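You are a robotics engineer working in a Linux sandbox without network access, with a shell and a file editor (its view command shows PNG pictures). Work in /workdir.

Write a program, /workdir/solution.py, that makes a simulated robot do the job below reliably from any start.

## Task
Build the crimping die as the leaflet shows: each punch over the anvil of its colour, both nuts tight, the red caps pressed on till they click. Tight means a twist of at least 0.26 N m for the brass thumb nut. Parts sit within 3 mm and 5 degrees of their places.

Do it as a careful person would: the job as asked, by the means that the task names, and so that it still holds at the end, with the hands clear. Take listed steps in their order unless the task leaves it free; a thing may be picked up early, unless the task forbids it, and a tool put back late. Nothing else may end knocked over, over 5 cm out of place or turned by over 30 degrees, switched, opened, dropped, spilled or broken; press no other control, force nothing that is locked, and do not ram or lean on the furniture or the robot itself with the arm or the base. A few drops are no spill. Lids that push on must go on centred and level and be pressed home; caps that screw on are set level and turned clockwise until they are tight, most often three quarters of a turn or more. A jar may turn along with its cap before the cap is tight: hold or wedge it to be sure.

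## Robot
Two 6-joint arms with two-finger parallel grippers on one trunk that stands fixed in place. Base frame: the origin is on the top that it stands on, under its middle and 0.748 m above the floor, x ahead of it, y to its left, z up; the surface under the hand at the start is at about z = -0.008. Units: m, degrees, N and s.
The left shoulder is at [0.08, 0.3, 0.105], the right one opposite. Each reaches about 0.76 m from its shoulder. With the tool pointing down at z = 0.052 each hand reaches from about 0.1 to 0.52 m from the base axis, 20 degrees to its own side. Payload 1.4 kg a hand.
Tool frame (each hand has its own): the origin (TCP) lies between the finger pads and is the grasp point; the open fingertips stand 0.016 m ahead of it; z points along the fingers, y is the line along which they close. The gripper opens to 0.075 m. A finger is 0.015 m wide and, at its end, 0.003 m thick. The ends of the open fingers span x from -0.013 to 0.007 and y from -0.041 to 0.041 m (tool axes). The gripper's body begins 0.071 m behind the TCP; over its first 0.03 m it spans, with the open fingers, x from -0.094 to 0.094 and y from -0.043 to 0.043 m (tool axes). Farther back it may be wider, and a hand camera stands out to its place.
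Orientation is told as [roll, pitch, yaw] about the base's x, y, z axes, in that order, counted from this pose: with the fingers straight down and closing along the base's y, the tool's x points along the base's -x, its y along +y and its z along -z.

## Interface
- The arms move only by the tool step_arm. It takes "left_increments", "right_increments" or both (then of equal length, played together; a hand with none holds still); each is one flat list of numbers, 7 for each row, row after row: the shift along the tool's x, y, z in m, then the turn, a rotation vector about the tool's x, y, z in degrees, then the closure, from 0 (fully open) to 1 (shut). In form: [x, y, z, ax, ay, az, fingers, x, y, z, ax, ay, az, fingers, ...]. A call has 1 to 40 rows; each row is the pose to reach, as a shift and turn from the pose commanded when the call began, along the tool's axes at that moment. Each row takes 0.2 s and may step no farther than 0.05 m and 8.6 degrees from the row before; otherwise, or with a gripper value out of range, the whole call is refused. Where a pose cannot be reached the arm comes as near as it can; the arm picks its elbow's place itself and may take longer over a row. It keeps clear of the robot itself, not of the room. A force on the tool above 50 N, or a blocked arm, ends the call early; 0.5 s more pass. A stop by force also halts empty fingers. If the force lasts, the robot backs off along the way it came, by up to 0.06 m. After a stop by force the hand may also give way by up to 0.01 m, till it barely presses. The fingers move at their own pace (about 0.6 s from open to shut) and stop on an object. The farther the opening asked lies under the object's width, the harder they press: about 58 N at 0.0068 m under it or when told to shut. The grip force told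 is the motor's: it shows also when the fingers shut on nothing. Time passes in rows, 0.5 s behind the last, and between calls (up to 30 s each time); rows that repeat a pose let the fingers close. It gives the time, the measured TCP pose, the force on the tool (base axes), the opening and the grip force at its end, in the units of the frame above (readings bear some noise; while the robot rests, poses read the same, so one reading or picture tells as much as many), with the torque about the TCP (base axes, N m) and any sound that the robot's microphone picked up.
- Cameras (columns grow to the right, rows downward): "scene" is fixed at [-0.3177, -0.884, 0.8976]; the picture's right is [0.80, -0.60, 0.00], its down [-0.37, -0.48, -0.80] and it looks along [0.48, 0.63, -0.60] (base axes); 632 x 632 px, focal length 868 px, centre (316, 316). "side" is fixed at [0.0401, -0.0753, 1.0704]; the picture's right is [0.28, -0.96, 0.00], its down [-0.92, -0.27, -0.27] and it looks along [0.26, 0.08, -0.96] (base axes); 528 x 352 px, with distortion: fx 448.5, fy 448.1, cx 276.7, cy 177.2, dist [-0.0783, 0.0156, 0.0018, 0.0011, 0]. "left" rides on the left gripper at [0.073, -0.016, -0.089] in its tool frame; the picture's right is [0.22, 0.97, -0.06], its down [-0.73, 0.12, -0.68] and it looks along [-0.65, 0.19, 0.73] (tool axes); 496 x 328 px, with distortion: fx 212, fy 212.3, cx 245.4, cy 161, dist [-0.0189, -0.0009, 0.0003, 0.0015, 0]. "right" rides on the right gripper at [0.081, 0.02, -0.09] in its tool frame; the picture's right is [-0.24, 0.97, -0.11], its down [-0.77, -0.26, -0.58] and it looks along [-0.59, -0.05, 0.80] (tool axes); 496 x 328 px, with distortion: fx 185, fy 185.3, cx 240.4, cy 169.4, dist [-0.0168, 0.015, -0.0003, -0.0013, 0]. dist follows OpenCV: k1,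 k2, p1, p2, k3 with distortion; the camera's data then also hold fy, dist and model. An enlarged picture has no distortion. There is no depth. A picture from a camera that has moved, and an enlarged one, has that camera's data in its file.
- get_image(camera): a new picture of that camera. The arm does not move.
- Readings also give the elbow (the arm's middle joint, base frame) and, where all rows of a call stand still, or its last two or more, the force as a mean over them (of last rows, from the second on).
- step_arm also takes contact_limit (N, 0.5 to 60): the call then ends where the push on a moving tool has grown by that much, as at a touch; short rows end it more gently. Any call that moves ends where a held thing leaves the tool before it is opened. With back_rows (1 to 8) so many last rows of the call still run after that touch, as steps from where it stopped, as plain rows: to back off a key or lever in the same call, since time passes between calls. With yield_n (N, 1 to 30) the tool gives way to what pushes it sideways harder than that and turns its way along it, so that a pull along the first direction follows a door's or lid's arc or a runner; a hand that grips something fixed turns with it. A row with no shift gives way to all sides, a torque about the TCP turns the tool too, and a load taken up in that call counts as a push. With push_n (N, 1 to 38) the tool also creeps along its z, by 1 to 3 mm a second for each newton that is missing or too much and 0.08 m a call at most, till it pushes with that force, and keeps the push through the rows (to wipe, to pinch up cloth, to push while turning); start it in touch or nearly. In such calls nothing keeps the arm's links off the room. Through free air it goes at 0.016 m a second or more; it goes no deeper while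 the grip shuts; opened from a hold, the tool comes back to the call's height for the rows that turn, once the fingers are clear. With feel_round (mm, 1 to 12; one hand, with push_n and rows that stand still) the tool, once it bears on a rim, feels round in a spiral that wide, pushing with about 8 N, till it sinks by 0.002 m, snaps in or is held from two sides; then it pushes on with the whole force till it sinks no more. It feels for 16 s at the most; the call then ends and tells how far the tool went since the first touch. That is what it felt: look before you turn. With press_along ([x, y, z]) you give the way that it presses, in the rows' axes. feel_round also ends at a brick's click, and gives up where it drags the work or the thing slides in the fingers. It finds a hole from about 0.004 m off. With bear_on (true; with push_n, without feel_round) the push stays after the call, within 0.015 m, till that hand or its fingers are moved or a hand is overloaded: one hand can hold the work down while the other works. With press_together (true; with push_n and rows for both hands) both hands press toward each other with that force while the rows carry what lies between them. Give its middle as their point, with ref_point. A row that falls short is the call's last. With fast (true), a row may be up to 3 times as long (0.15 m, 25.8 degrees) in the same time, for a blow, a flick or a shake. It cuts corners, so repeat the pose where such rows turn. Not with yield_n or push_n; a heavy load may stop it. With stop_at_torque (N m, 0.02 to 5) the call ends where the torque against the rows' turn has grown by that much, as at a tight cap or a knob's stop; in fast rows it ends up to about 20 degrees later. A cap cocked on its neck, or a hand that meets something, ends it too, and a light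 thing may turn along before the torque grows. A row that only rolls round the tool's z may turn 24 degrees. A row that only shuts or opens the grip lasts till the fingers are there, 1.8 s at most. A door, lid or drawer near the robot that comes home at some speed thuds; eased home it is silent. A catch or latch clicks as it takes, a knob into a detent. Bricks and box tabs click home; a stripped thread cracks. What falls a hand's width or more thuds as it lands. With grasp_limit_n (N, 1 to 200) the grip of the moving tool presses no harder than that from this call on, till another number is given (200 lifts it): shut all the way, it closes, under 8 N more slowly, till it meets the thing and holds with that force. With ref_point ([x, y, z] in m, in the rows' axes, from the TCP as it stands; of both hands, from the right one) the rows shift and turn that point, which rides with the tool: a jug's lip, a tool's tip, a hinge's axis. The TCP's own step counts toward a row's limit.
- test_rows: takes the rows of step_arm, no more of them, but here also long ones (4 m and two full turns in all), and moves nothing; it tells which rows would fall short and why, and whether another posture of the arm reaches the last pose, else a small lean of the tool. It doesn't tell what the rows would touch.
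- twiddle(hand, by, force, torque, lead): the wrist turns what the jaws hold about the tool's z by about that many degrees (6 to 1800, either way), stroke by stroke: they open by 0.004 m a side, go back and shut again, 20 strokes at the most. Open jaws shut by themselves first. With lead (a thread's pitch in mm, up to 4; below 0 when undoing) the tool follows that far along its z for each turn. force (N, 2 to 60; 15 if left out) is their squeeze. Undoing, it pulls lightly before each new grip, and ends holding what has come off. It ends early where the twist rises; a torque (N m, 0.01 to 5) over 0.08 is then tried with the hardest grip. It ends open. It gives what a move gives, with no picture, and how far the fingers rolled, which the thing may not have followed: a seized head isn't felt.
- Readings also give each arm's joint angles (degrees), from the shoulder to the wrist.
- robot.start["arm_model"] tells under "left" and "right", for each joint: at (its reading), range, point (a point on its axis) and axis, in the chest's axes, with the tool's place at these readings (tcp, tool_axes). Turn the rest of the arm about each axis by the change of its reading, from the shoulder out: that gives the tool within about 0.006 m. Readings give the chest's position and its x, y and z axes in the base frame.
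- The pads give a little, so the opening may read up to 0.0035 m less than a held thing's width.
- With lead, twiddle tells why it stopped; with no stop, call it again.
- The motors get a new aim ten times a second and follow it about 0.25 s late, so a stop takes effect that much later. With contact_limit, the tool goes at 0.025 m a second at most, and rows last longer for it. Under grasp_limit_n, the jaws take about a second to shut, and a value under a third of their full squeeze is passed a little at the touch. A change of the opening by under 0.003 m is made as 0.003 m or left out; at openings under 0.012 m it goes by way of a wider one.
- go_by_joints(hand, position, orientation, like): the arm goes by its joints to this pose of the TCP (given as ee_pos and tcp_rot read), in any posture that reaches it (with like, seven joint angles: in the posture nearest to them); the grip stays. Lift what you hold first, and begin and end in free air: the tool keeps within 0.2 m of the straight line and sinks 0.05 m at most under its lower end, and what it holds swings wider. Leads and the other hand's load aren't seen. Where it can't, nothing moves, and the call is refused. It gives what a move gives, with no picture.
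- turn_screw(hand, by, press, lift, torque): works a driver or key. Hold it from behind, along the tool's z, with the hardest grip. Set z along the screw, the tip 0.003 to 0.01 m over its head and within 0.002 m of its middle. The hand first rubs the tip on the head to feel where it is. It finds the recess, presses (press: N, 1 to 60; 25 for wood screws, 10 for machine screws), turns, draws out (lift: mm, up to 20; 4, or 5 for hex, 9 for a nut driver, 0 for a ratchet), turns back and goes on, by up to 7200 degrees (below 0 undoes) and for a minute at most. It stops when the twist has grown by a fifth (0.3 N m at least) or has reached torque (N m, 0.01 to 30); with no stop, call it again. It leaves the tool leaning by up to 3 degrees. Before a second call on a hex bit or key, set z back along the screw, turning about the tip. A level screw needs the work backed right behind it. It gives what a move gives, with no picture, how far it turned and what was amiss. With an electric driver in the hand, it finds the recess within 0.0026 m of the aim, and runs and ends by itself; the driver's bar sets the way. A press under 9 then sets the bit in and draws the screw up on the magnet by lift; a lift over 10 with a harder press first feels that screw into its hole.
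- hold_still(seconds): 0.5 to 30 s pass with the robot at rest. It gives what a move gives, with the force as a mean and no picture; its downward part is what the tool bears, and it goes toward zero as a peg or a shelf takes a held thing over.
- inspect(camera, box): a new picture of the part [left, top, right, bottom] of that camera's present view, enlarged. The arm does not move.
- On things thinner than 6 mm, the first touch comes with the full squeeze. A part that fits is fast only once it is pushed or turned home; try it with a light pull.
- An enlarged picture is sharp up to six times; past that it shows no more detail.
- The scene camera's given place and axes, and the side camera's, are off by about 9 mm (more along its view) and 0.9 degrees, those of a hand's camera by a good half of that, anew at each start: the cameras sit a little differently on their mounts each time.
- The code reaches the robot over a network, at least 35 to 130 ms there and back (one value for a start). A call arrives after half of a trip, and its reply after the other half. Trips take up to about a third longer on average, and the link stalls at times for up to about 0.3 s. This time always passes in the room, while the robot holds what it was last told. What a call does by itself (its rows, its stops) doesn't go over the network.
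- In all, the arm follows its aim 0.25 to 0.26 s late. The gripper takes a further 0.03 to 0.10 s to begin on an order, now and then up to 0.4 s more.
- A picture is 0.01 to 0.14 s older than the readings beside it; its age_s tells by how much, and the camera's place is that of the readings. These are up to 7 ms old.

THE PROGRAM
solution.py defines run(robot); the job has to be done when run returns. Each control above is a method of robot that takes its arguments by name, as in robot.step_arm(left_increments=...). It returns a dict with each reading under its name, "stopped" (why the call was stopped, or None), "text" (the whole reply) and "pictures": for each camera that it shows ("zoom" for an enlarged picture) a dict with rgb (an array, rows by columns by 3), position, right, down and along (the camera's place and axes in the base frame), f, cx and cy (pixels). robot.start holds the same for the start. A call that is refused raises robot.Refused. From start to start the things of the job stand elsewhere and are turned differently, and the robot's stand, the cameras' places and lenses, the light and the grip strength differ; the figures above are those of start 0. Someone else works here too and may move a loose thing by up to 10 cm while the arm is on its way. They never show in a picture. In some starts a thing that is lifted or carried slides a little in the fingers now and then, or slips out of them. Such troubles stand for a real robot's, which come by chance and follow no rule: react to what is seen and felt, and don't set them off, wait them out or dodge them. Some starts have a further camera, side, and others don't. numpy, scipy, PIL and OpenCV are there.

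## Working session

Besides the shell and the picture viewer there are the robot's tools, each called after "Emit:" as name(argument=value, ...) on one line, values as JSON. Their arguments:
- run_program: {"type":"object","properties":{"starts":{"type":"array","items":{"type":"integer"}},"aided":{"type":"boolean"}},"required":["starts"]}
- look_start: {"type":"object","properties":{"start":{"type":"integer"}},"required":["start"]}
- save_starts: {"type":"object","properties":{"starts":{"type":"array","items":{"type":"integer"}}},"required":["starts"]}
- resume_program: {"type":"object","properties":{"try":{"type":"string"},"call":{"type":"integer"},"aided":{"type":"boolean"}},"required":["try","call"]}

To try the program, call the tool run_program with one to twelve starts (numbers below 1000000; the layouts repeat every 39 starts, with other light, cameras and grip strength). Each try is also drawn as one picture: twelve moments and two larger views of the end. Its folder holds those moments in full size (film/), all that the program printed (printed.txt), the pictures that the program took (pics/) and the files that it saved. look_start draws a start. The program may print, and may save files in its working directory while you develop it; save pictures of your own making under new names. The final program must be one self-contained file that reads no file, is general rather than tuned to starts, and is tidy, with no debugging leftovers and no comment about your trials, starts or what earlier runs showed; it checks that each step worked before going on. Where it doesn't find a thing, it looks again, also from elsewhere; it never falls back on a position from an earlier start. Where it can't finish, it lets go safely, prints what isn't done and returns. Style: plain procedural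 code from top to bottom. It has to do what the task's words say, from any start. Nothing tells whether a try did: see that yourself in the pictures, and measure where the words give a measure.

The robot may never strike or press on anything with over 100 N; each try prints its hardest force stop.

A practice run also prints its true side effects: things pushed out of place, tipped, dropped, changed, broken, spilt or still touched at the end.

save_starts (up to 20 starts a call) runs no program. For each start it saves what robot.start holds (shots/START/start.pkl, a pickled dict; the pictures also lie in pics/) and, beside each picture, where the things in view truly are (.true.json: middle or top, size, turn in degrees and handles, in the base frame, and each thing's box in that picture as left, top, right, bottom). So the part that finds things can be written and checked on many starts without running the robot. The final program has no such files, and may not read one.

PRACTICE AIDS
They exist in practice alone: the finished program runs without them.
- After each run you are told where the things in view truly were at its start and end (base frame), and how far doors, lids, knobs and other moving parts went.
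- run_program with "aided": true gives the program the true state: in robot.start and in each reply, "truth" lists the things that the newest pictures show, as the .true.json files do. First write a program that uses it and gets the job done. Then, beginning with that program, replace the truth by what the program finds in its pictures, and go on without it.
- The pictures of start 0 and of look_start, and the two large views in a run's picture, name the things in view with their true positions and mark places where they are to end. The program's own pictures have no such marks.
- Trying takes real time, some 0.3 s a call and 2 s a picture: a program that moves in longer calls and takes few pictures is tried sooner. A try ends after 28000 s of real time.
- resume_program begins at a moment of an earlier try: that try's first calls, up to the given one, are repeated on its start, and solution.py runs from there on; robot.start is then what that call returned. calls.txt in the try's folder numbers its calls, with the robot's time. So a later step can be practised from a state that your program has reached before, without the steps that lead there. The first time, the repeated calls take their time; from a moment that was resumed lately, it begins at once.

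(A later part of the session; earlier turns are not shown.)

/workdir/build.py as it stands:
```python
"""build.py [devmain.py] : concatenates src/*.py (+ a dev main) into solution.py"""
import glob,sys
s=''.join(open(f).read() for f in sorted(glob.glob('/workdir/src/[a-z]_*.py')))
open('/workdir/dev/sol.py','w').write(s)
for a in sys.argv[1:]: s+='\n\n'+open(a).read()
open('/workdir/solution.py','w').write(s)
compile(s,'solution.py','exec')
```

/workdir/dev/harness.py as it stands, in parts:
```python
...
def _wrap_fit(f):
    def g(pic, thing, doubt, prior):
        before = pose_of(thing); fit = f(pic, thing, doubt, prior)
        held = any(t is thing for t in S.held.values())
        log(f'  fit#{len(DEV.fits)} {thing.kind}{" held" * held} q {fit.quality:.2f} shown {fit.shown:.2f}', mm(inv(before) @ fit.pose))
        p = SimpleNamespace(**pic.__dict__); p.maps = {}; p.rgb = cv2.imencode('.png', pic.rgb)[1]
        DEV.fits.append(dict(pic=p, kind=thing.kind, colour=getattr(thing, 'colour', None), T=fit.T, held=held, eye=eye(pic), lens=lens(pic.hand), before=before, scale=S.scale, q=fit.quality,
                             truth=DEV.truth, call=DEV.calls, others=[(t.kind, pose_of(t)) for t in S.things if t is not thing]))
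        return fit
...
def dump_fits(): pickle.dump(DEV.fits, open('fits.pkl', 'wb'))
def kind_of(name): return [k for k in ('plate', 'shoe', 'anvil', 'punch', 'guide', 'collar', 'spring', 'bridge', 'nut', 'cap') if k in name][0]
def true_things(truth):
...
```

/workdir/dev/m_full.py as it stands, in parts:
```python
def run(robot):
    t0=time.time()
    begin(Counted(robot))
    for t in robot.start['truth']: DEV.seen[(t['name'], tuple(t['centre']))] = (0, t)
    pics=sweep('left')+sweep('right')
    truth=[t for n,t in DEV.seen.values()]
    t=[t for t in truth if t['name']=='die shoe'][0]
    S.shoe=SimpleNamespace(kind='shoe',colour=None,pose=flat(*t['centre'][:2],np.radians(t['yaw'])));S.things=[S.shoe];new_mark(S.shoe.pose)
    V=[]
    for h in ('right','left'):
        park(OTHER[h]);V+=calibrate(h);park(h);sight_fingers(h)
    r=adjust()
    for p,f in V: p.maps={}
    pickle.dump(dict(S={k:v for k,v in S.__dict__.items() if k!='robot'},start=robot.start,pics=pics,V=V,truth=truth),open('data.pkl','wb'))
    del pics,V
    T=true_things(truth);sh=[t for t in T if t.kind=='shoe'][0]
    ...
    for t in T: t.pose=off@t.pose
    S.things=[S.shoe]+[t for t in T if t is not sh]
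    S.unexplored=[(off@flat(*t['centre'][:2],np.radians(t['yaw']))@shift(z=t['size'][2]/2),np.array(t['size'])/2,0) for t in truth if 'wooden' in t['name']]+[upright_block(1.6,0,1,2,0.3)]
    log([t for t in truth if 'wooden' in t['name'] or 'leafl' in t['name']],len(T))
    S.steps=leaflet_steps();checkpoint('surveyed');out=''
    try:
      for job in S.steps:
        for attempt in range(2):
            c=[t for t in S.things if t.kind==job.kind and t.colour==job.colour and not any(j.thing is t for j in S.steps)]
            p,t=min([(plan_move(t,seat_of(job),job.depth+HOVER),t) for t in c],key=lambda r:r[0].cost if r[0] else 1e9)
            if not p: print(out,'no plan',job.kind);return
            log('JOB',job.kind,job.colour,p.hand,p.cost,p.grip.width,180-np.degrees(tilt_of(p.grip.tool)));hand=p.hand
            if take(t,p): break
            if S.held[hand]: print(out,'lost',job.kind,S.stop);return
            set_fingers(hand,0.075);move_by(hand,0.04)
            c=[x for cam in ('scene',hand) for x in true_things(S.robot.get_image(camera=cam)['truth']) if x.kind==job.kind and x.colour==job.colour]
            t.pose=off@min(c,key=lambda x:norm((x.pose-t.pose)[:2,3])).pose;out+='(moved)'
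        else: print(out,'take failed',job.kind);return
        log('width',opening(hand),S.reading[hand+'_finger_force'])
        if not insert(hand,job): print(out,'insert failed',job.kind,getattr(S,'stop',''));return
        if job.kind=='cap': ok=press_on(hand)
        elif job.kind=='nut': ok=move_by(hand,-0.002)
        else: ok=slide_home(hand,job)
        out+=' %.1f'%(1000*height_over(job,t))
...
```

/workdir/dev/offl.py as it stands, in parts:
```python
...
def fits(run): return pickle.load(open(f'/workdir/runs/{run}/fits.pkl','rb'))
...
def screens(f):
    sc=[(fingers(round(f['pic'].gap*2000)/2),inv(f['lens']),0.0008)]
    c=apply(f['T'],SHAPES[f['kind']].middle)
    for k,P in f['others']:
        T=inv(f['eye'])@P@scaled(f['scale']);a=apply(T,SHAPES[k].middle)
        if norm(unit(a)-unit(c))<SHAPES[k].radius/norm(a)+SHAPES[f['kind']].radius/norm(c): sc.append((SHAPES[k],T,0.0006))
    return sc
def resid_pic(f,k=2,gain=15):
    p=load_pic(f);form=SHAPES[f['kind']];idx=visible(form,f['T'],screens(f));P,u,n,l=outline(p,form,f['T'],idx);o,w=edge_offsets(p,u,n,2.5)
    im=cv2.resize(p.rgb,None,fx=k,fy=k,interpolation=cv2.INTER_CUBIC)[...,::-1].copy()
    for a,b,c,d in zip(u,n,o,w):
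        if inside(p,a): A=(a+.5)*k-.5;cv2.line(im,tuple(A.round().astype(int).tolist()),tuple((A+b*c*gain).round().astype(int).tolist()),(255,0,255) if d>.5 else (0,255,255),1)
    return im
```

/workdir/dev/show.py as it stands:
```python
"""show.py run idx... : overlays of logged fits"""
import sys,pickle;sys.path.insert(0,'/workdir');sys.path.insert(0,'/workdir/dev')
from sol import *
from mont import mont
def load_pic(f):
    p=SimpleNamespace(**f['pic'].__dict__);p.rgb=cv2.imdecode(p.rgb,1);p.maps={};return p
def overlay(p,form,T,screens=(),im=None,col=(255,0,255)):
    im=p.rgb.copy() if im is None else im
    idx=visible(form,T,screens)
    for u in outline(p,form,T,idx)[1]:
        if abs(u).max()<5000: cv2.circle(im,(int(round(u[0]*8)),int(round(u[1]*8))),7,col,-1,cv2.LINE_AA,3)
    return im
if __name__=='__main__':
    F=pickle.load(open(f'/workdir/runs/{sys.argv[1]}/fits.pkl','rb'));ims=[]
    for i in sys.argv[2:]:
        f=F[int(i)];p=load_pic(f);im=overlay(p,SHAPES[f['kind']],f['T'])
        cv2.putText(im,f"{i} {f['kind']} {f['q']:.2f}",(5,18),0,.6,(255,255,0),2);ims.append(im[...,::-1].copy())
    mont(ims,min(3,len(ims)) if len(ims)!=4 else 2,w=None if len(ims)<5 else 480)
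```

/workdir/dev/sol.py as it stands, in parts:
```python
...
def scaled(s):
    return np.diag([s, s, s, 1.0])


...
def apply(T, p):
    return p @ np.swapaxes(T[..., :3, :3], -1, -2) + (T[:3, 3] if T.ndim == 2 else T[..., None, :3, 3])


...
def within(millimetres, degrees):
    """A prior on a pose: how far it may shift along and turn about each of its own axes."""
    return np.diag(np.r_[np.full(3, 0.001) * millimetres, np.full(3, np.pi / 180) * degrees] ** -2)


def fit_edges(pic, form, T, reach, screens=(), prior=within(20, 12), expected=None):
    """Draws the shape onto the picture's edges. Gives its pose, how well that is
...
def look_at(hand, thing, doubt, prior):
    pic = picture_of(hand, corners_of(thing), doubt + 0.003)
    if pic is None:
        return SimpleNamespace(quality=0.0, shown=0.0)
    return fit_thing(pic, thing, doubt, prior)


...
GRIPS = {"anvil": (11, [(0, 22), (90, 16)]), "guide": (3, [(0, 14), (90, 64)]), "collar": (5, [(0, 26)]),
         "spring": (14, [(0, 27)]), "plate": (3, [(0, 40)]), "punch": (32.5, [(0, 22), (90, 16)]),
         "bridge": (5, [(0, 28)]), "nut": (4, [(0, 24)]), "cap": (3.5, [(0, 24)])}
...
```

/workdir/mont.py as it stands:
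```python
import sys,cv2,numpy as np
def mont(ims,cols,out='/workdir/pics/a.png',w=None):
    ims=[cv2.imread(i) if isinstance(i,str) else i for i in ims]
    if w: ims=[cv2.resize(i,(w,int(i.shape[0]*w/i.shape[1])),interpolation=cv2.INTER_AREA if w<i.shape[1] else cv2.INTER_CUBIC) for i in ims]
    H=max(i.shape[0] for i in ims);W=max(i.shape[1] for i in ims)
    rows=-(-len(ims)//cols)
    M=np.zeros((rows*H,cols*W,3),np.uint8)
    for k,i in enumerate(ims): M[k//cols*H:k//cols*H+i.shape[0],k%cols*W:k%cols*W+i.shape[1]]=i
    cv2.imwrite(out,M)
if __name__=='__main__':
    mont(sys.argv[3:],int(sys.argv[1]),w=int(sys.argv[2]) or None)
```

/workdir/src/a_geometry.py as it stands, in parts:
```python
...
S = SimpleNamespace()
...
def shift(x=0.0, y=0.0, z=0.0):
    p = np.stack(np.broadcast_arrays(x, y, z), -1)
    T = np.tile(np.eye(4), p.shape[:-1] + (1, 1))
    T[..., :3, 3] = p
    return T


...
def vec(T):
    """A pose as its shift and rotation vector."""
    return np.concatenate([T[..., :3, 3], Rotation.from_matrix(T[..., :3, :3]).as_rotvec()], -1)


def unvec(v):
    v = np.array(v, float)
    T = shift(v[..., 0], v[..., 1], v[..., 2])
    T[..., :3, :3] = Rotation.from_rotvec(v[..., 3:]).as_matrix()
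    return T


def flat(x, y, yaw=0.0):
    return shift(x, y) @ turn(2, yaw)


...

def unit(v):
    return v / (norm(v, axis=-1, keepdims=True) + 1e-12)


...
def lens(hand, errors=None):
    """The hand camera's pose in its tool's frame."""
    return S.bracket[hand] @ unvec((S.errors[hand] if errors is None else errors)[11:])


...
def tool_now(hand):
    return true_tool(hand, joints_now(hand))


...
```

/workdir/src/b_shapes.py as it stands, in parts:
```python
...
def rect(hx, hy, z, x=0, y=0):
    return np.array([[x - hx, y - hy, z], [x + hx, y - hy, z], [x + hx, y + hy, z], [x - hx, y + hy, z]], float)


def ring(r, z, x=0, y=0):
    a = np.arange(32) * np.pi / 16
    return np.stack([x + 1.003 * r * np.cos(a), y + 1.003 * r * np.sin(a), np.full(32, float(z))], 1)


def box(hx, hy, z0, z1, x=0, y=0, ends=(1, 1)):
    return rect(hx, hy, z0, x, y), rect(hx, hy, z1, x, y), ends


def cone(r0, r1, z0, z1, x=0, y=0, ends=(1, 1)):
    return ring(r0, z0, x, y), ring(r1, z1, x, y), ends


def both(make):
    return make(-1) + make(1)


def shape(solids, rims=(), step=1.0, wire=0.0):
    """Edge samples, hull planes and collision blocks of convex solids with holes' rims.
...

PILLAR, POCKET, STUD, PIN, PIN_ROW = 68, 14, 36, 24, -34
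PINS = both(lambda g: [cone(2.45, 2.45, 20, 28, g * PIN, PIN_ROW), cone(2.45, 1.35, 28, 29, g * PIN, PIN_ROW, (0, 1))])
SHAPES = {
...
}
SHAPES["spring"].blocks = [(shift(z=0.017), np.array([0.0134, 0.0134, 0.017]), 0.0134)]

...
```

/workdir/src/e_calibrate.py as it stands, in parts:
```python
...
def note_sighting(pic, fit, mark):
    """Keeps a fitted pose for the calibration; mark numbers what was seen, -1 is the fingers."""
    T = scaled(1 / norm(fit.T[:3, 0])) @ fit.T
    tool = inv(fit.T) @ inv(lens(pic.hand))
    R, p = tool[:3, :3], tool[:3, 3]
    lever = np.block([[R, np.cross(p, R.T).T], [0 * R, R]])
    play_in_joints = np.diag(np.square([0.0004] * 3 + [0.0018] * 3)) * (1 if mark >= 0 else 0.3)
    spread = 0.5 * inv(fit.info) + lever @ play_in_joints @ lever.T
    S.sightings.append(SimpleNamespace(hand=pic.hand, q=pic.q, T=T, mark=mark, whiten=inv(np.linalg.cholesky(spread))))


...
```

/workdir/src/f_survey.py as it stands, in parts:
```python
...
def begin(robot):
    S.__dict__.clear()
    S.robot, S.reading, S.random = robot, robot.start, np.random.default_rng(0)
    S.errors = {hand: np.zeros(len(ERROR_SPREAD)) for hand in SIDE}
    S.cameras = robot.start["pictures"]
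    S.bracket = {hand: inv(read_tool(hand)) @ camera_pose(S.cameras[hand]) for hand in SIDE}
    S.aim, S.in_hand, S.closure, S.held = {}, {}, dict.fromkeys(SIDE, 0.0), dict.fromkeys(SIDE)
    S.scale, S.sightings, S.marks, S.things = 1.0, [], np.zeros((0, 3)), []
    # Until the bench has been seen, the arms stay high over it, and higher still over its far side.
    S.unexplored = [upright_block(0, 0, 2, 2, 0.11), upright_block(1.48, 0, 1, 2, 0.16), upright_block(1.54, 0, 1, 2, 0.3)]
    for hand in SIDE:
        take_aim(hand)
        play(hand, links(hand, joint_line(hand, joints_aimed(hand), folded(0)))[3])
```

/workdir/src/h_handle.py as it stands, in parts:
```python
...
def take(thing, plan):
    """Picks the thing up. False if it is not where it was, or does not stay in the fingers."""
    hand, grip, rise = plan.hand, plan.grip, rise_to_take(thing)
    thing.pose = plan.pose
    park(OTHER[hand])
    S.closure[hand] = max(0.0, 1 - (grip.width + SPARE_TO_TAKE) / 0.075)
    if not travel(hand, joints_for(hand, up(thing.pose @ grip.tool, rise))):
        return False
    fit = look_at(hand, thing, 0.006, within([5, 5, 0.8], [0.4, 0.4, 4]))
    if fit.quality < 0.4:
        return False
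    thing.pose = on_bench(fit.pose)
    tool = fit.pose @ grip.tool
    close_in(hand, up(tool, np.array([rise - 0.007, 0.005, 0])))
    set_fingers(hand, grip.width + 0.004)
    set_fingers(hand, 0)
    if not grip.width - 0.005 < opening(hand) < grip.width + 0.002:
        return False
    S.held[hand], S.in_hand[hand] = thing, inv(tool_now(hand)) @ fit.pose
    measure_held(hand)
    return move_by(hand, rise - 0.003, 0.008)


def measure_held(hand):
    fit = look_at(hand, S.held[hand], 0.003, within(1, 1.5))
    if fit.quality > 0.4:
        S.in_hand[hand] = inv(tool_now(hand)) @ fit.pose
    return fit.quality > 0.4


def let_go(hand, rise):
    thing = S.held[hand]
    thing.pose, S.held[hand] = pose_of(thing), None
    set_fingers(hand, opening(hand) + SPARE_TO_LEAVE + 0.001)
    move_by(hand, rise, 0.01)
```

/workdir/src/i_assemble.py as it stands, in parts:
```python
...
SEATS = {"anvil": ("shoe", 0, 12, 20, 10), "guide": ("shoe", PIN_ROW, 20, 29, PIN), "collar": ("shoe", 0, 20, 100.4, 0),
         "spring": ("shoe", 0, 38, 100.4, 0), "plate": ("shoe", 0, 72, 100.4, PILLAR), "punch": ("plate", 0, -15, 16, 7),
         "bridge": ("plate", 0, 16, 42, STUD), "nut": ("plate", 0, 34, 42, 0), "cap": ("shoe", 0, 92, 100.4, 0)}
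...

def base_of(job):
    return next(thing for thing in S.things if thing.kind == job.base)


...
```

View /workdir/pics/a.png

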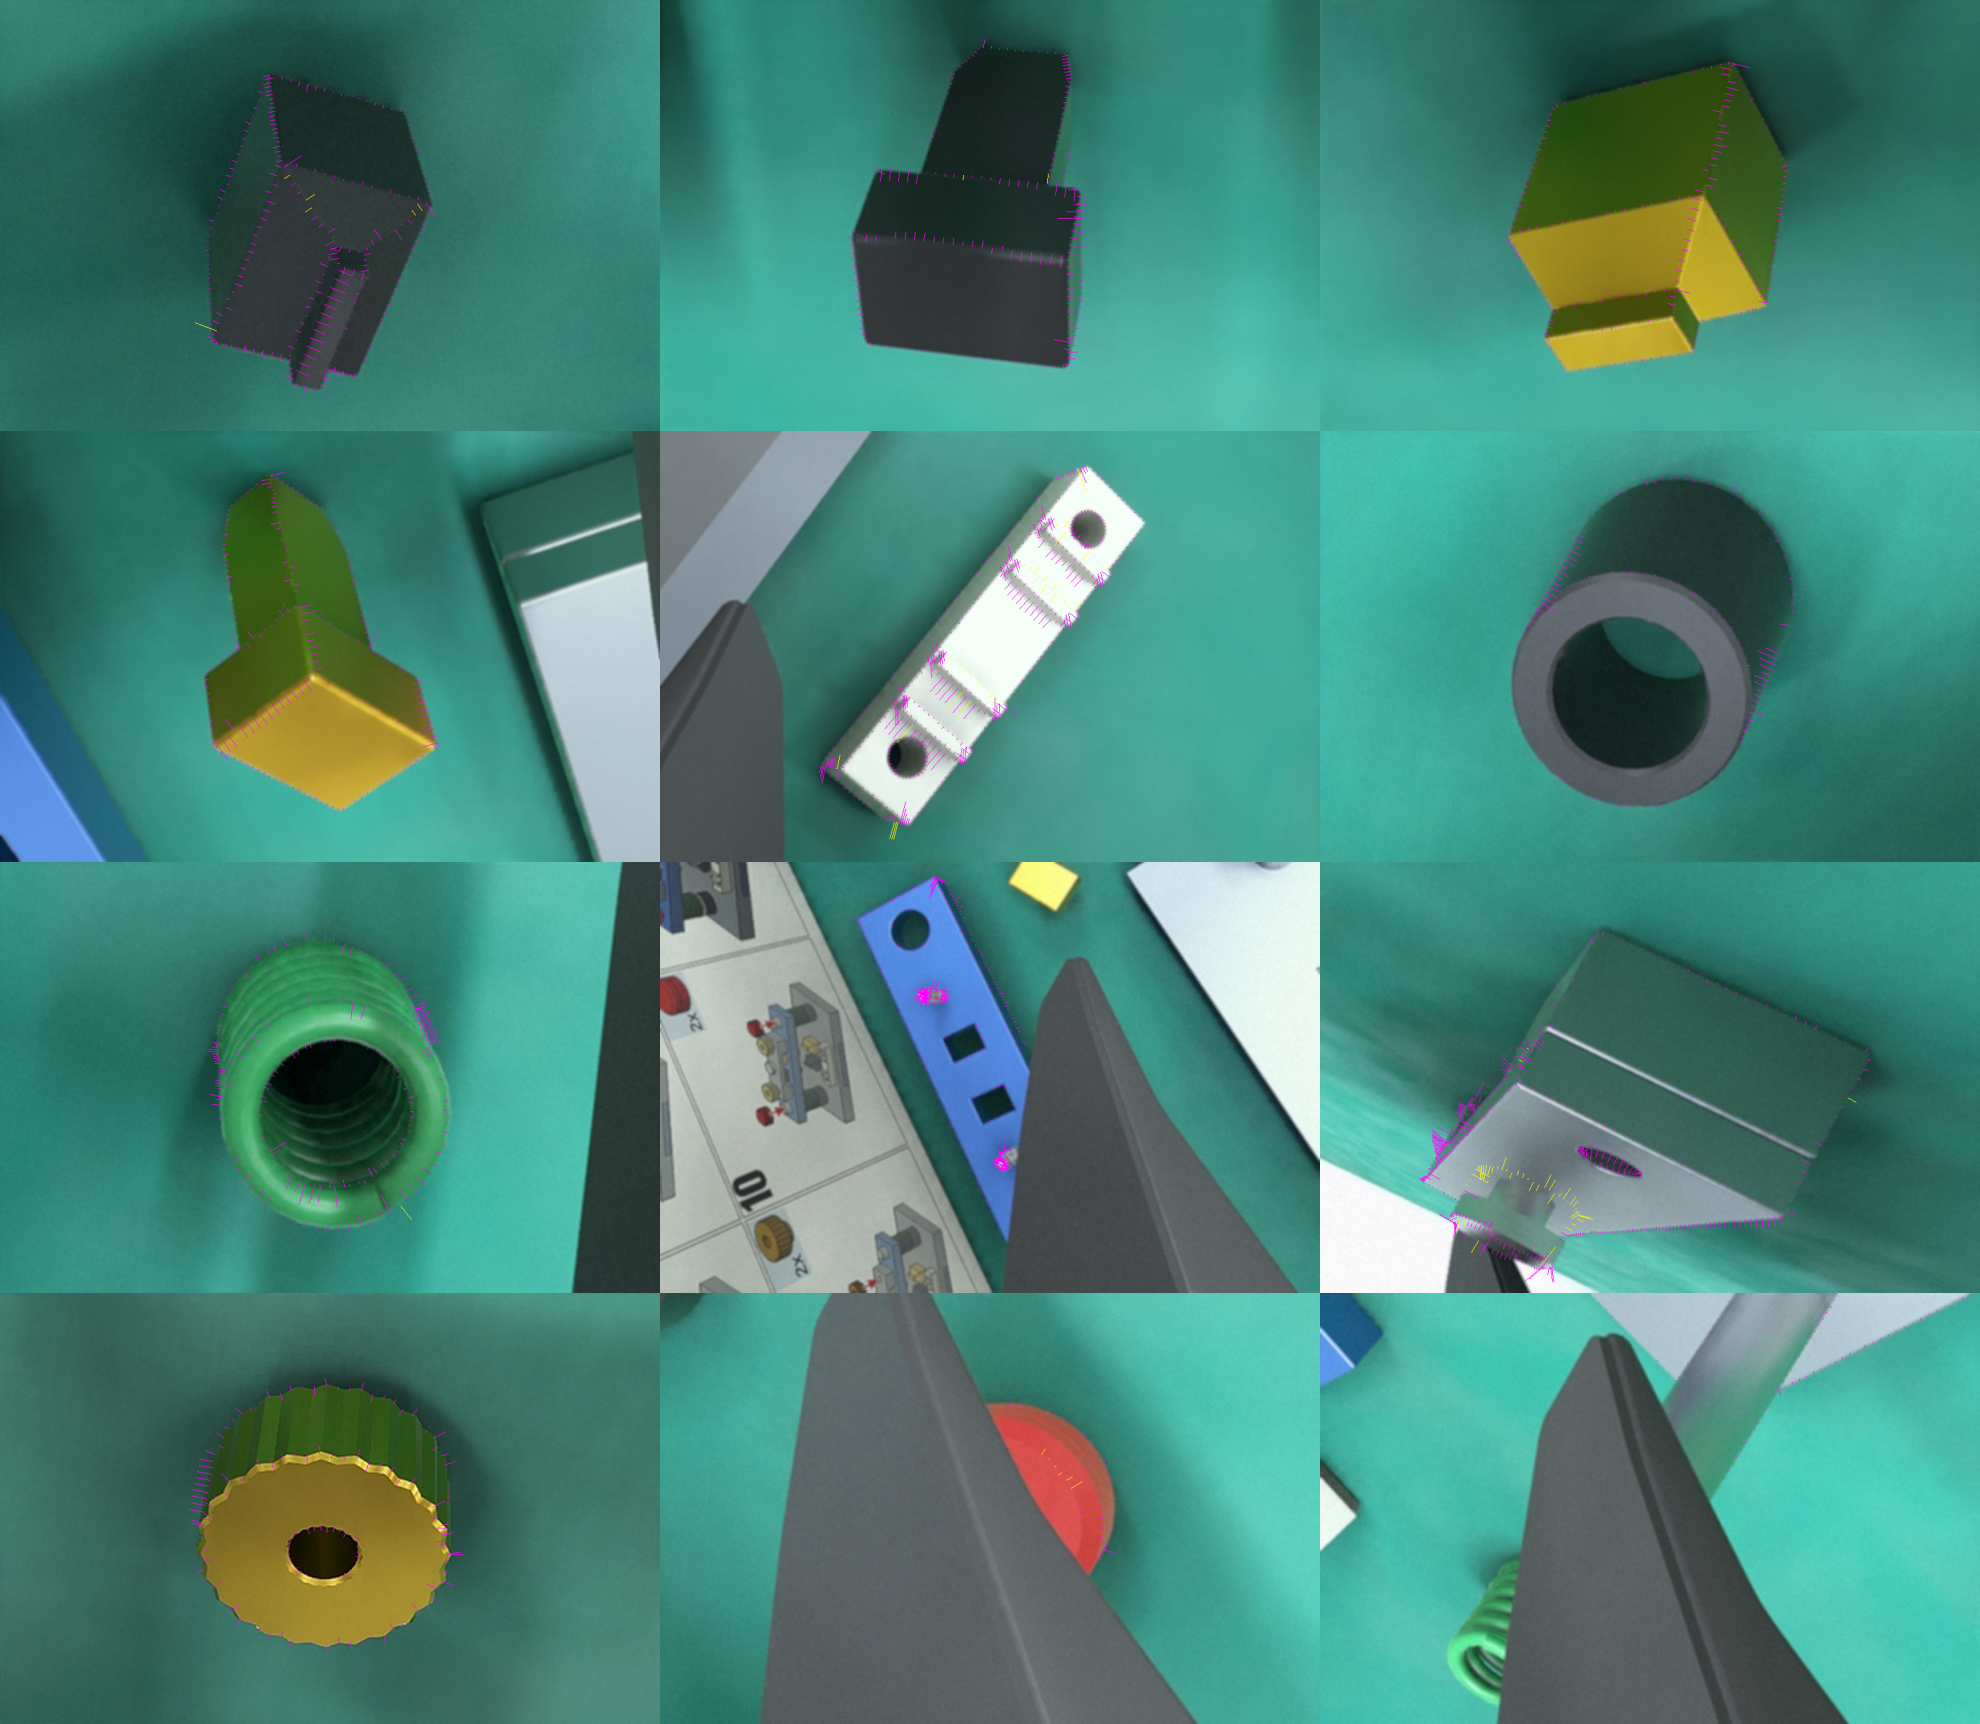

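```bash
cd /workdir; python3 - <<'E'
p='src/b_shapes.py';s=open(p).read()
a=s.index('PINS = both');b=s.index('SHAPES["spring"].blocks')
s=s[:a]+'''PINS = both(lambda g: post(2.48, 20, 29, 1, g * PIN, PIN_ROW))
SHAPES = {
    "shoe": shape([box(89.7, 47.78, 0.35, 19.7)] + PINS + both(lambda g: post(7.97, 20, 100, 2, g * PILLAR)),
                  both(lambda g: [rect(8.9, 11.85, 19.7, g * POCKET)]), 2),
    "black anvil": anvil(1.45),
    "gold anvil": anvil(2.52),
    "guide": shape([box(31.95, 6.97, 0.4, 13.95)] + both(lambda g: [box(1.1, 6.95, 13.95, 17.9, g * x) for x in (9.5, 18.5)]),
                   both(lambda g: [ring(3.13, 13.95, g * PIN)])),
    "collar": shape([cone(13, 13, 0.45, 17.5)], [ring(8.55, 17.5)]),
    "spring": shape([cone(13.3, 13.3, 4, 28, ends=(0, 0))], [ring(11.15, 31.6), ring(11.15, 2.4)], wire=2.24),
    "plate": shape([box(83.83, 19.8, 0.35, 15.7)] + both(lambda g: post(2.95, 16, 42, 1, g * STUD)),
                   both(lambda g: [ring(8.7, 15.7, g * PILLAR), rect(5.6, 7.57, 15.7, g * POCKET)]), 1.5),
    "black punch": punch(2.9),
    "gold punch": punch(3.95),
    "bridge": shape([box(45.9, 13.9, 12.1, 17.85), cone(4, 4, 18, 24, ends=(0, 0)), cone(9, 9, 24.2, 27.6)]
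                    + both(lambda g: [box(9.9, 13.9, 0.3, 12.1, g * STUD, ends=(1, 0))]),
                    both(lambda g: [ring(3.65, 17.85, g * STUD)])),
    "nut": shape([cone(6.5, 6.5, 0, 6.5, ends=(1, 0)), cone(12.2, 12.2, 6.5, 17.6)], [ring(3.47, 17.6)]),
    "cap": shape(post(12, 0.35, 14, 2)),
}
'''+s[b:]
s=s.replace('''def both(make):''','''def post(r, z0, z1, chamfer, x=0, y=0):
    return [cone(r, r, z0, z1 - chamfer, x, y), cone(r, r - chamfer, z1 - chamfer, z1, x, y, (0, 1))]


def both(make):''')
s=s.replace('''PILLAR, POCKET, STUD''','''def anvil(blade):
    return shape([(rect(6.5, 9.5, 0), rect(7.95, 10.97, 1.5), (1, 0)), box(7.95, 10.97, 1.5, 22.1),
                  (rect(7.95, 10.97, 22.1), rect(blade, 6.97, 28.15), (0, 1)), box(blade, 6.97, 28.15, 31.95, ends=(0, 1))])


def punch(tip):
    return shape([(rect(tip, 5.5, 0.15), rect(4.93, 6.96, 8.1), (1, 0)), box(4.93, 6.96, 8.1, 30.45, ends=(0, 0)),
                  box(7.9, 10.85, 30.45, 40.85)])


PILLAR, POCKET, STUD''')
open(p,'w').write(s)
E
python3 build.py; cat > /tmp/a.py <<'E'
import sys;sys.path[:0]=['/workdir/dev']
from offl import *
SHAPES['anvil']=SHAPES['gold anvil'];SHAPES['punch']=SHAPES['gold punch']
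ims=[]
for r in ['025_start1','025_start2','025_start3','025_start4','018_start0','019_start0','024_start0']:
  for i,f in enumerate(fits(r)):
    if not f['held']: continue
    if f['colour']: f['kind']=f['colour']+' '+f['kind']
    p=load_pic(f);e=inv(f['eye'])@f['before']@scaled(f['scale'])
    g=fit_edges(p,SHAPES[f['kind']],f['T'],12,screens(f),within(5,3),e);f['T']=g.T
    H=f['lens']@g.T@scaled(1/f['scale']);c=apply(H,np.array([0,0,GRIPS[f['kind'].split()[-1]][0]+4])/1000)*1000
    y=inv(H)[:3,1];y=y[[2,np.argmin(abs(y[:2]))]]
    print(r,i,f['kind'].ljust(12),'%.2f'%g.quality,c,np.degrees(y),'%.1f'%np.degrees(H[0,2]),np.sqrt(np.diag(inv(g.info)))[:3]*1000)
    if 'anvil' in f['kind'] and r[:3]=='025' or f['kind']=='bridge': ims.append(resid_pic(f,2,10))
mont(ims[1::2]+ims[-2:-1],3,w=660)
E
python3 /tmp/a.py
```

```text
025_start1 1 black anvil  0.87 [-0.21  0.06  9.59] [-0.01  0.19] 0.1 [0.09 0.13 0.21]
025_start1 2 black anvil  0.83 [-0.34  0.08  9.74] [0.08 0.07] -0.3 [0.1  0.13 0.22]
025_start1 7 gold anvil   0.88 [ 0.05  0.05 11.16] [-0.28  0.05] -6.9 [0.13 0.09 0.2 ]
025_start1 8 gold anvil   0.93 [-0.67  0.05 11.33] [ 0.12 -0.17] -5.0 [0.39 0.13 0.25]
025_start2 1 black anvil  0.90 [-0.56  0.14  8.63] [0.27 0.47] -0.1 [0.08 0.16 0.25]
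025_start2 2 black anvil  0.89 [-0.45  0.09  8.49] [0.34 0.13] -0.3 [0.08 0.16 0.26]
025_start3 1 black anvil  0.81 [ 0.91 -0.24  9.4 ] [-0.31 -0.33] -1.8 [0.11 0.17 0.23]
025_start3 2 black anvil  0.90 [ 0.24 -0.13  9.89] [-0.18 -0.21] -0.4 [0.1  0.16 0.22]
025_start4 1 black anvil  0.76 [ 2.01 -0.09  9.66] [-0.1   0.53] -1.7 [0.07 0.16 0.2 ]
025_start4 2 black anvil  0.86 [ 0.74  0.07 10.63] [0.21 0.11] -0.2 [0.07 0.16 0.23]
025_start4 7 gold anvil   0.92 [ 1.    0.07 10.95] [-0.07 -0.1 ] -7.1 [0.11 0.07 0.16]
025_start4 8 gold anvil   0.82 [ 0.75  0.05 11.3 ] [-0.12 -0.04] -7.7 [0.14 0.06 0.18]
018_start0 1 black anvil  0.82 [ 1.43 -0.07 10.11] [0.33 0.39] -1.4 [0.07 0.13 0.16]
018_start0 2 black anvil  0.90 [ 0.7   0.02 10.49] [0.3  0.24] 0.1 [0.06 0.13 0.2 ]
018_start0 7 gold anvil   0.85 [-0.4   0.01 11.58] [0.05 0.16] -8.0 [0.11 0.06 0.14]
018_start0 8 gold anvil   0.94 [-0.47  0.02 11.61] [0.2  0.06] -8.3 [0.12 0.07 0.14]
018_start0 13 guide        0.80 [ 2.2  -0.01 11.76] [0.03 0.12] -13.9 [0.15 0.07 0.1 ]
018_start0 14 guide        0.77 [ 2.31 -0.04 11.68] [-0.09 -0.03] -14.0 [0.17 0.07 0.11]
018_start0 19 collar       0.91 [-0.02  0.12 12.5 ] [ 0.33 -0.45] 9.2 [0.07 0.06 0.11]
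018_start0 20 collar       0.93 [ 0.01  0.11 12.43] [ 0.38 -0.89] 9.2 [0.07 0.05 0.11]
018_start0 25 collar       0.87 [-0.56 -0.04 12.65] [-0.27  0.19] 9.2 [0.08 0.06 0.11]
018_start0 26 collar       0.88 [-0.58 -0.05 12.59] [-0.56  0.32] 9.4 [0.07 0.06 0.12]
018_start0 31 spring       0.78 [ 0.83  0.08 12.9 ] [0.2  0.22] -7.0 [0.11 0.07 0.09]
018_start0 32 spring       0.74 [ 1.    0.06 12.61] [ 0.14 -0.03] -6.9 [0.12 0.07 0.1 ]
019_start0 1 spring       0.61 [-0.31 -0.05 10.24] [-0.05  0.01] 0.6 [0.9  0.44 0.98]
019_start0 2 spring       0.77 [-0.71 -0.06 10.91] [-0.42 -0.38] -0.1 [0.1  0.07 0.11]
019_start0 7 plate        0.89 [-2.11  0.01 10.81] [0.69 0.15] -0.3 [0.07 0.14 0.13]
019_start0 8 plate        0.89 [-1.59  0.35 10.2 ] [0.45 0.01] -0.6 [0.07 0.13 0.13]
019_start0 13 black punch  0.80 [ 1.99 -0.02 13.87] [-0.64  0.51] -1.2 [0.16 0.1  0.18]
019_start0 14 black punch  0.75 [ 2.32  0.2  13.35] [-0.53 -0.  ] -4.0 [0.2  0.1  0.18]
019_start0 20 gold punch   0.91 [ 3.01  0.18 16.44] [-0.18  0.13] -13.9 [0.15 0.06 0.15]
019_start0 21 gold punch   0.82 [ 3.25  0.19 16.3 ] [-0.3  -0.58] -13.6 [0.16 0.07 0.15]
019_start0 27 bridge       0.77 [ 1.84  0.02 13.79] [0.42 0.01] -7.3 [0.11 0.09 0.12]
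019_start0 28 bridge       0.78 [ 1.92  0.09 13.64] [-0.08  0.12] -7.4 [0.12 0.1  0.13]
024_start0 1 cap          0.94 [ 0.55  0.04 13.25] [ 0.18 -0.38] -7.2 [0.11 0.05 0.1 ]
024_start0 2 cap          0.94 [ 0.36 -0.01 13.5 ] [ 0.14 -0.23] -7.2 [0.12 0.05 0.1 ]
024_start0 5 cap          0.94 [ 0.34 -0.01 13.53] [ 0.15 -0.26] -7.2 [0.12 0.05 0.1 ]
024_start0 7 cap          0.93 [ 0.36 -0.01 13.51] [ 0.13 -0.33] -7.2 [0.12 0.05 0.11]
024_start0 9 cap          0.94 [ 0.42  0.01 13.44] [ 0.08 -0.48] -7.2 [0.12 0.05 0.1 ]
024_start0 11 cap          0.94 [ 0.45  0.02 13.41] [ 0.06 -0.46] -7.3 [0.12 0.05 0.11]
024_start0 13 cap          0.94 [ 0.46  0.02 13.4 ] [ 0.05 -0.47] -7.3 [0.13 0.05 0.11]
024_start0 15 cap          0.94 [ 0.48  0.03 13.38] [ 0.06 -0.61] -7.3 [0.14 0.05 0.12]
024_start0 17 cap          0.93 [ 0.51  0.03 13.35] [ 0.07 -0.7 ] -7.3 [0.16 0.05 0.13]
024_start0 21 cap          0.83 [ 0.23  0.05 11.6 ] [-0.06  0.41] 9.7 [0.07 0.05 0.11]
024_start0 22 cap          0.76 [ 0.21  0.05 11.63] [-0.13  0.64] 9.8 [0.08 0.06 0.12]
024_start0 25 cap          0.79 [ 0.23  0.06 11.61] [-0.21  0.51] 9.8 [0.09 0.07 0.13]
024_start0 27 cap          0.80 [ 0.23  0.06 11.61] [-0.15  0.59] 9.8 [0.1  0.07 0.14]
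024_start0 29 cap          0.78 [ 0.25  0.06 11.6 ] [-0.19  0.59] 9.7 [0.11 0.08 0.15]
024_start0 31 cap          0.78 [ 0.25  0.06 11.59] [-0.18  0.6 ] 9.8 [0.11 0.08 0.15]
024_start0 33 cap          0.77 [ 0.26  0.07 11.58] [-0.19  0.58] 9.8 [0.11 0.08 0.15]
024_start0 35 cap          0.78 [ 0.25  0.06 11.59] [-0.17  0.51] 9.8 [0.11 0.08 0.15]
024_start0 37 cap          0.78 [ 0.24  0.06 11.61] [-0.14  0.49] 9.8 [0.11 0.08 0.15]
024_start0 39 cap          0.77 [ 0.25  0.06 11.59] [-0.17  0.55] 9.8 [0.11 0.08 0.15]
024_start0 41 cap          0.78 [ 0.24  0.06 11.6 ] [-0.1   0.57] 9.8 [0.1  0.08 0.14]
024_start0 43 cap          0.73 [ 0.27  0.06 11.57] [-0.14  0.62] 9.8 [0.12 0.08 0.16]
024_start0 45 cap          0.75 [ 0.28  0.07 11.56] [-0.12  0.53] 9.7 [0.12 0.08 0.16]
024_start0 47 cap          0.77 [ 0.29  0.06 11.55] [-0.1   0.65] 9.6 [0.12 0.08 0.16]
```

View /workdir/pics/a.png

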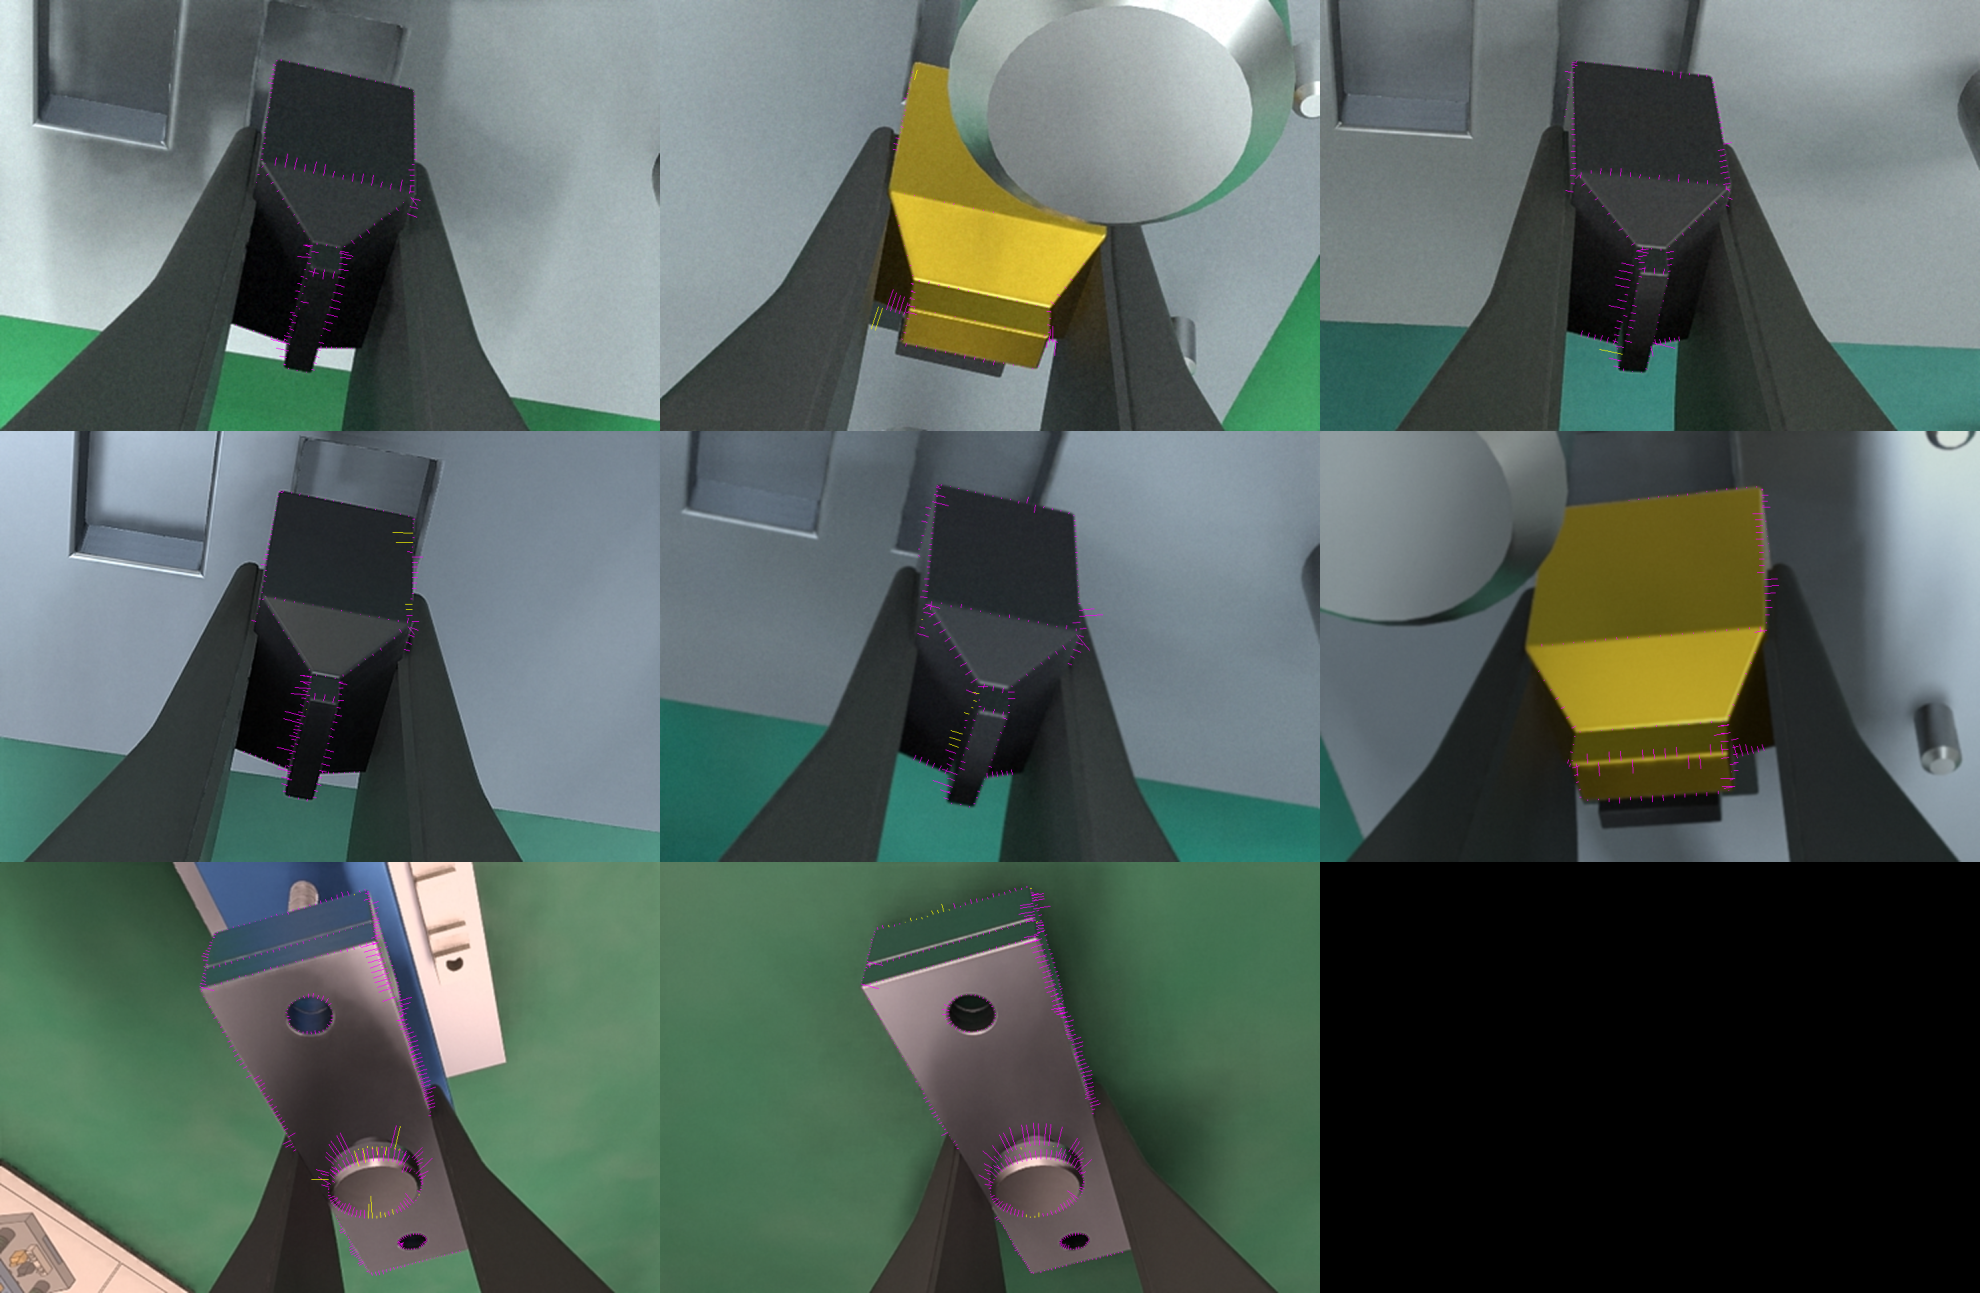

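```bash
cd /workdir; python3 - <<'E'
def sub(p,a,b,n=1):
    s=open(p).read();assert a in s,(p,a);open(p,'w').write(s.replace(a,b) if n==0 else s.replace(a,b,n))
def between(p,a,b,new):
    s=open(p).read();i=s.index(a);j=s.index(b,i);open(p,'w').write(s[:i]+new+s[j:])
sub('src/a_geometry.py','''def unit(v):''','''def lever(T):
    """Turns a small shift and turn of the frame T, along its own axes, into those of its parent."""
    R, p = T[:3, :3], T[:3, 3]
    return np.block([[R, np.cross(p, R.T).T], [0 * R, R]])


def unit(v):''')
between('src/e_calibrate.py','    tool = inv(fit.T)','    play_in_joints','    arm = lever(inv(fit.T) @ inv(lens(pic.hand)))\n')
sub('src/e_calibrate.py','lever @ play_in_joints @ lever.T','arm @ play_in_joints @ arm.T')
between('src/g_plan.py','GRIPS =','ROUND =','''GRIPS = {"black anvil": (11, [(0, 22), (90, 16)]), "gold anvil": (11, [(0, 22), (90, 16)]),
         "black punch": (32.5, [(0, 22), (90, 16)]), "gold punch": (32.5, [(0, 22), (90, 16)]),
         "guide": (3, [(0, 14), (90, 64)]), "collar": (5, [(0, 26)]), "spring": (14, [(0, 27)]),
         "plate": (3, [(0, 40)]), "bridge": (5, [(0, 28)]), "nut": (4, [(0, 24)]), "cap": (3.5, [(0, 24)])}
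''')
between('src/i_assemble.py','SEATS =','def base_of','''SEATS = {"anvil": ("shoe", 0, 12, 20, 10), "guide": ("shoe", PIN_ROW, 20, 29, PIN), "collar": ("shoe", 0, 20, 100, 0),
         "spring": ("shoe", 0, 38, 100, 0), "plate": ("shoe", 0, 72, 100, PILLAR), "punch": ("plate", 0, -14.3, 16, 7),
         "bridge": ("plate", 0, 16, 42, STUD), "nut": ("plate", 0, 34, 42, 0), "cap": ("shoe", 0, 92, 100, 0)}
HOVER = 0.012


def step(kind, x=0):
    base, y, z, entry, arm = SEATS[kind.split()[-1]]
    return SimpleNamespace(kind=kind, base=base, at=np.array([x, y, z]) * S.scale / 1000,
                           depth=(entry - z) * S.scale / 1000, arm=arm / 1000, thing=None)


def leaflet_steps():
    return [step("black anvil", -POCKET), step("gold anvil", POCKET), step("guide"),
            step("collar", -PILLAR), step("collar", PILLAR), step("spring", -PILLAR), step("spring", PILLAR),
            step("plate"), step("black punch", -POCKET), step("gold punch", POCKET), step("bridge"),
            step("nut", -STUD), step("nut", STUD), step("cap", -PILLAR), step("cap", PILLAR)]


''')
between('src/h_handle.py','def measure_held','def let_go','''def measure_held(hand):
    """Finds how the held part sits. The pads keep it centred and square, but it can slide between them."""
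    tool = S.grip[hand].tool
    S.in_hand[hand] = unvec(vec(S.in_hand[hand] @ tool) * [1, 0, 1, 0, 1, 0]) @ inv(tool)
    arm = lever(shift(z=-0.01) @ S.in_hand[hand])
    fit = look_at(hand, S.held[hand], 0.003, arm.T @ within([1.5, 0.2, 1.5], [0.5, 3, 0.5]) @ arm)
    if fit.quality > 0.45:
        S.in_hand[hand] = inv(tool_now(hand)) @ fit.pose
    return fit.quality > 0.45


''')
sub('src/h_handle.py','S.held[hand], S.in_hand[hand] = thing, inv(tool_now(hand)) @ fit.pose','S.held[hand], S.grip[hand], S.in_hand[hand] = thing, grip, inv(tool_now(hand)) @ fit.pose')
sub('src/h_handle.py','within([5, 5, 0.8]','within([5, 5, 1.2]')
sub('src/f_survey.py','S.aim, S.in_hand, S.closure, S.held = {}, {},','S.aim, S.grip, S.in_hand, S.closure, S.held = {}, {}, {},')
between('dev/harness.py','def kind_of','_ho =','''def kind_of(name): return [k for k in ('plate', 'shoe', 'black anvil', 'gold anvil', 'black punch', 'gold punch', 'guide', 'collar', 'spring', 'bridge', 'nut', 'cap') if k in name][0]
def true_things(truth):
    return [SimpleNamespace(kind=kind_of(t['name']), pose=flat(*t['centre'][:2], np.radians(t['yaw']))) for t in truth if 'leaflet' not in t['name'] and 'wooden' not in t['name']]
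''')
sub('dev/harness.py',"colour=getattr(thing, 'colour', None), ","")
sub('dev/m_full.py',' and t.colour==job.colour','');sub('dev/m_full.py',' and x.colour==job.colour','');sub('dev/m_full.py','job.colour,','');sub('dev/m_full.py','colour=None,','')
E
cat > dev/ed.py <<'E'
import os;os.chdir('/workdir')
def sub(p,a,b,n=1):
    s=open(p).read();assert a in s,(p,a);open(p,'w').write(s.replace(a,b) if n==0 else s.replace(a,b,n))
def between(p,a,b,new):
    s=open(p).read();i=s.index(a);j=s.index(b,i) if b else len(s);open(p,'w').write(s[:i]+new+s[j:])
E
python3 build.py dev/harness.py dev/m_full.py
```

```text
(no output)
```

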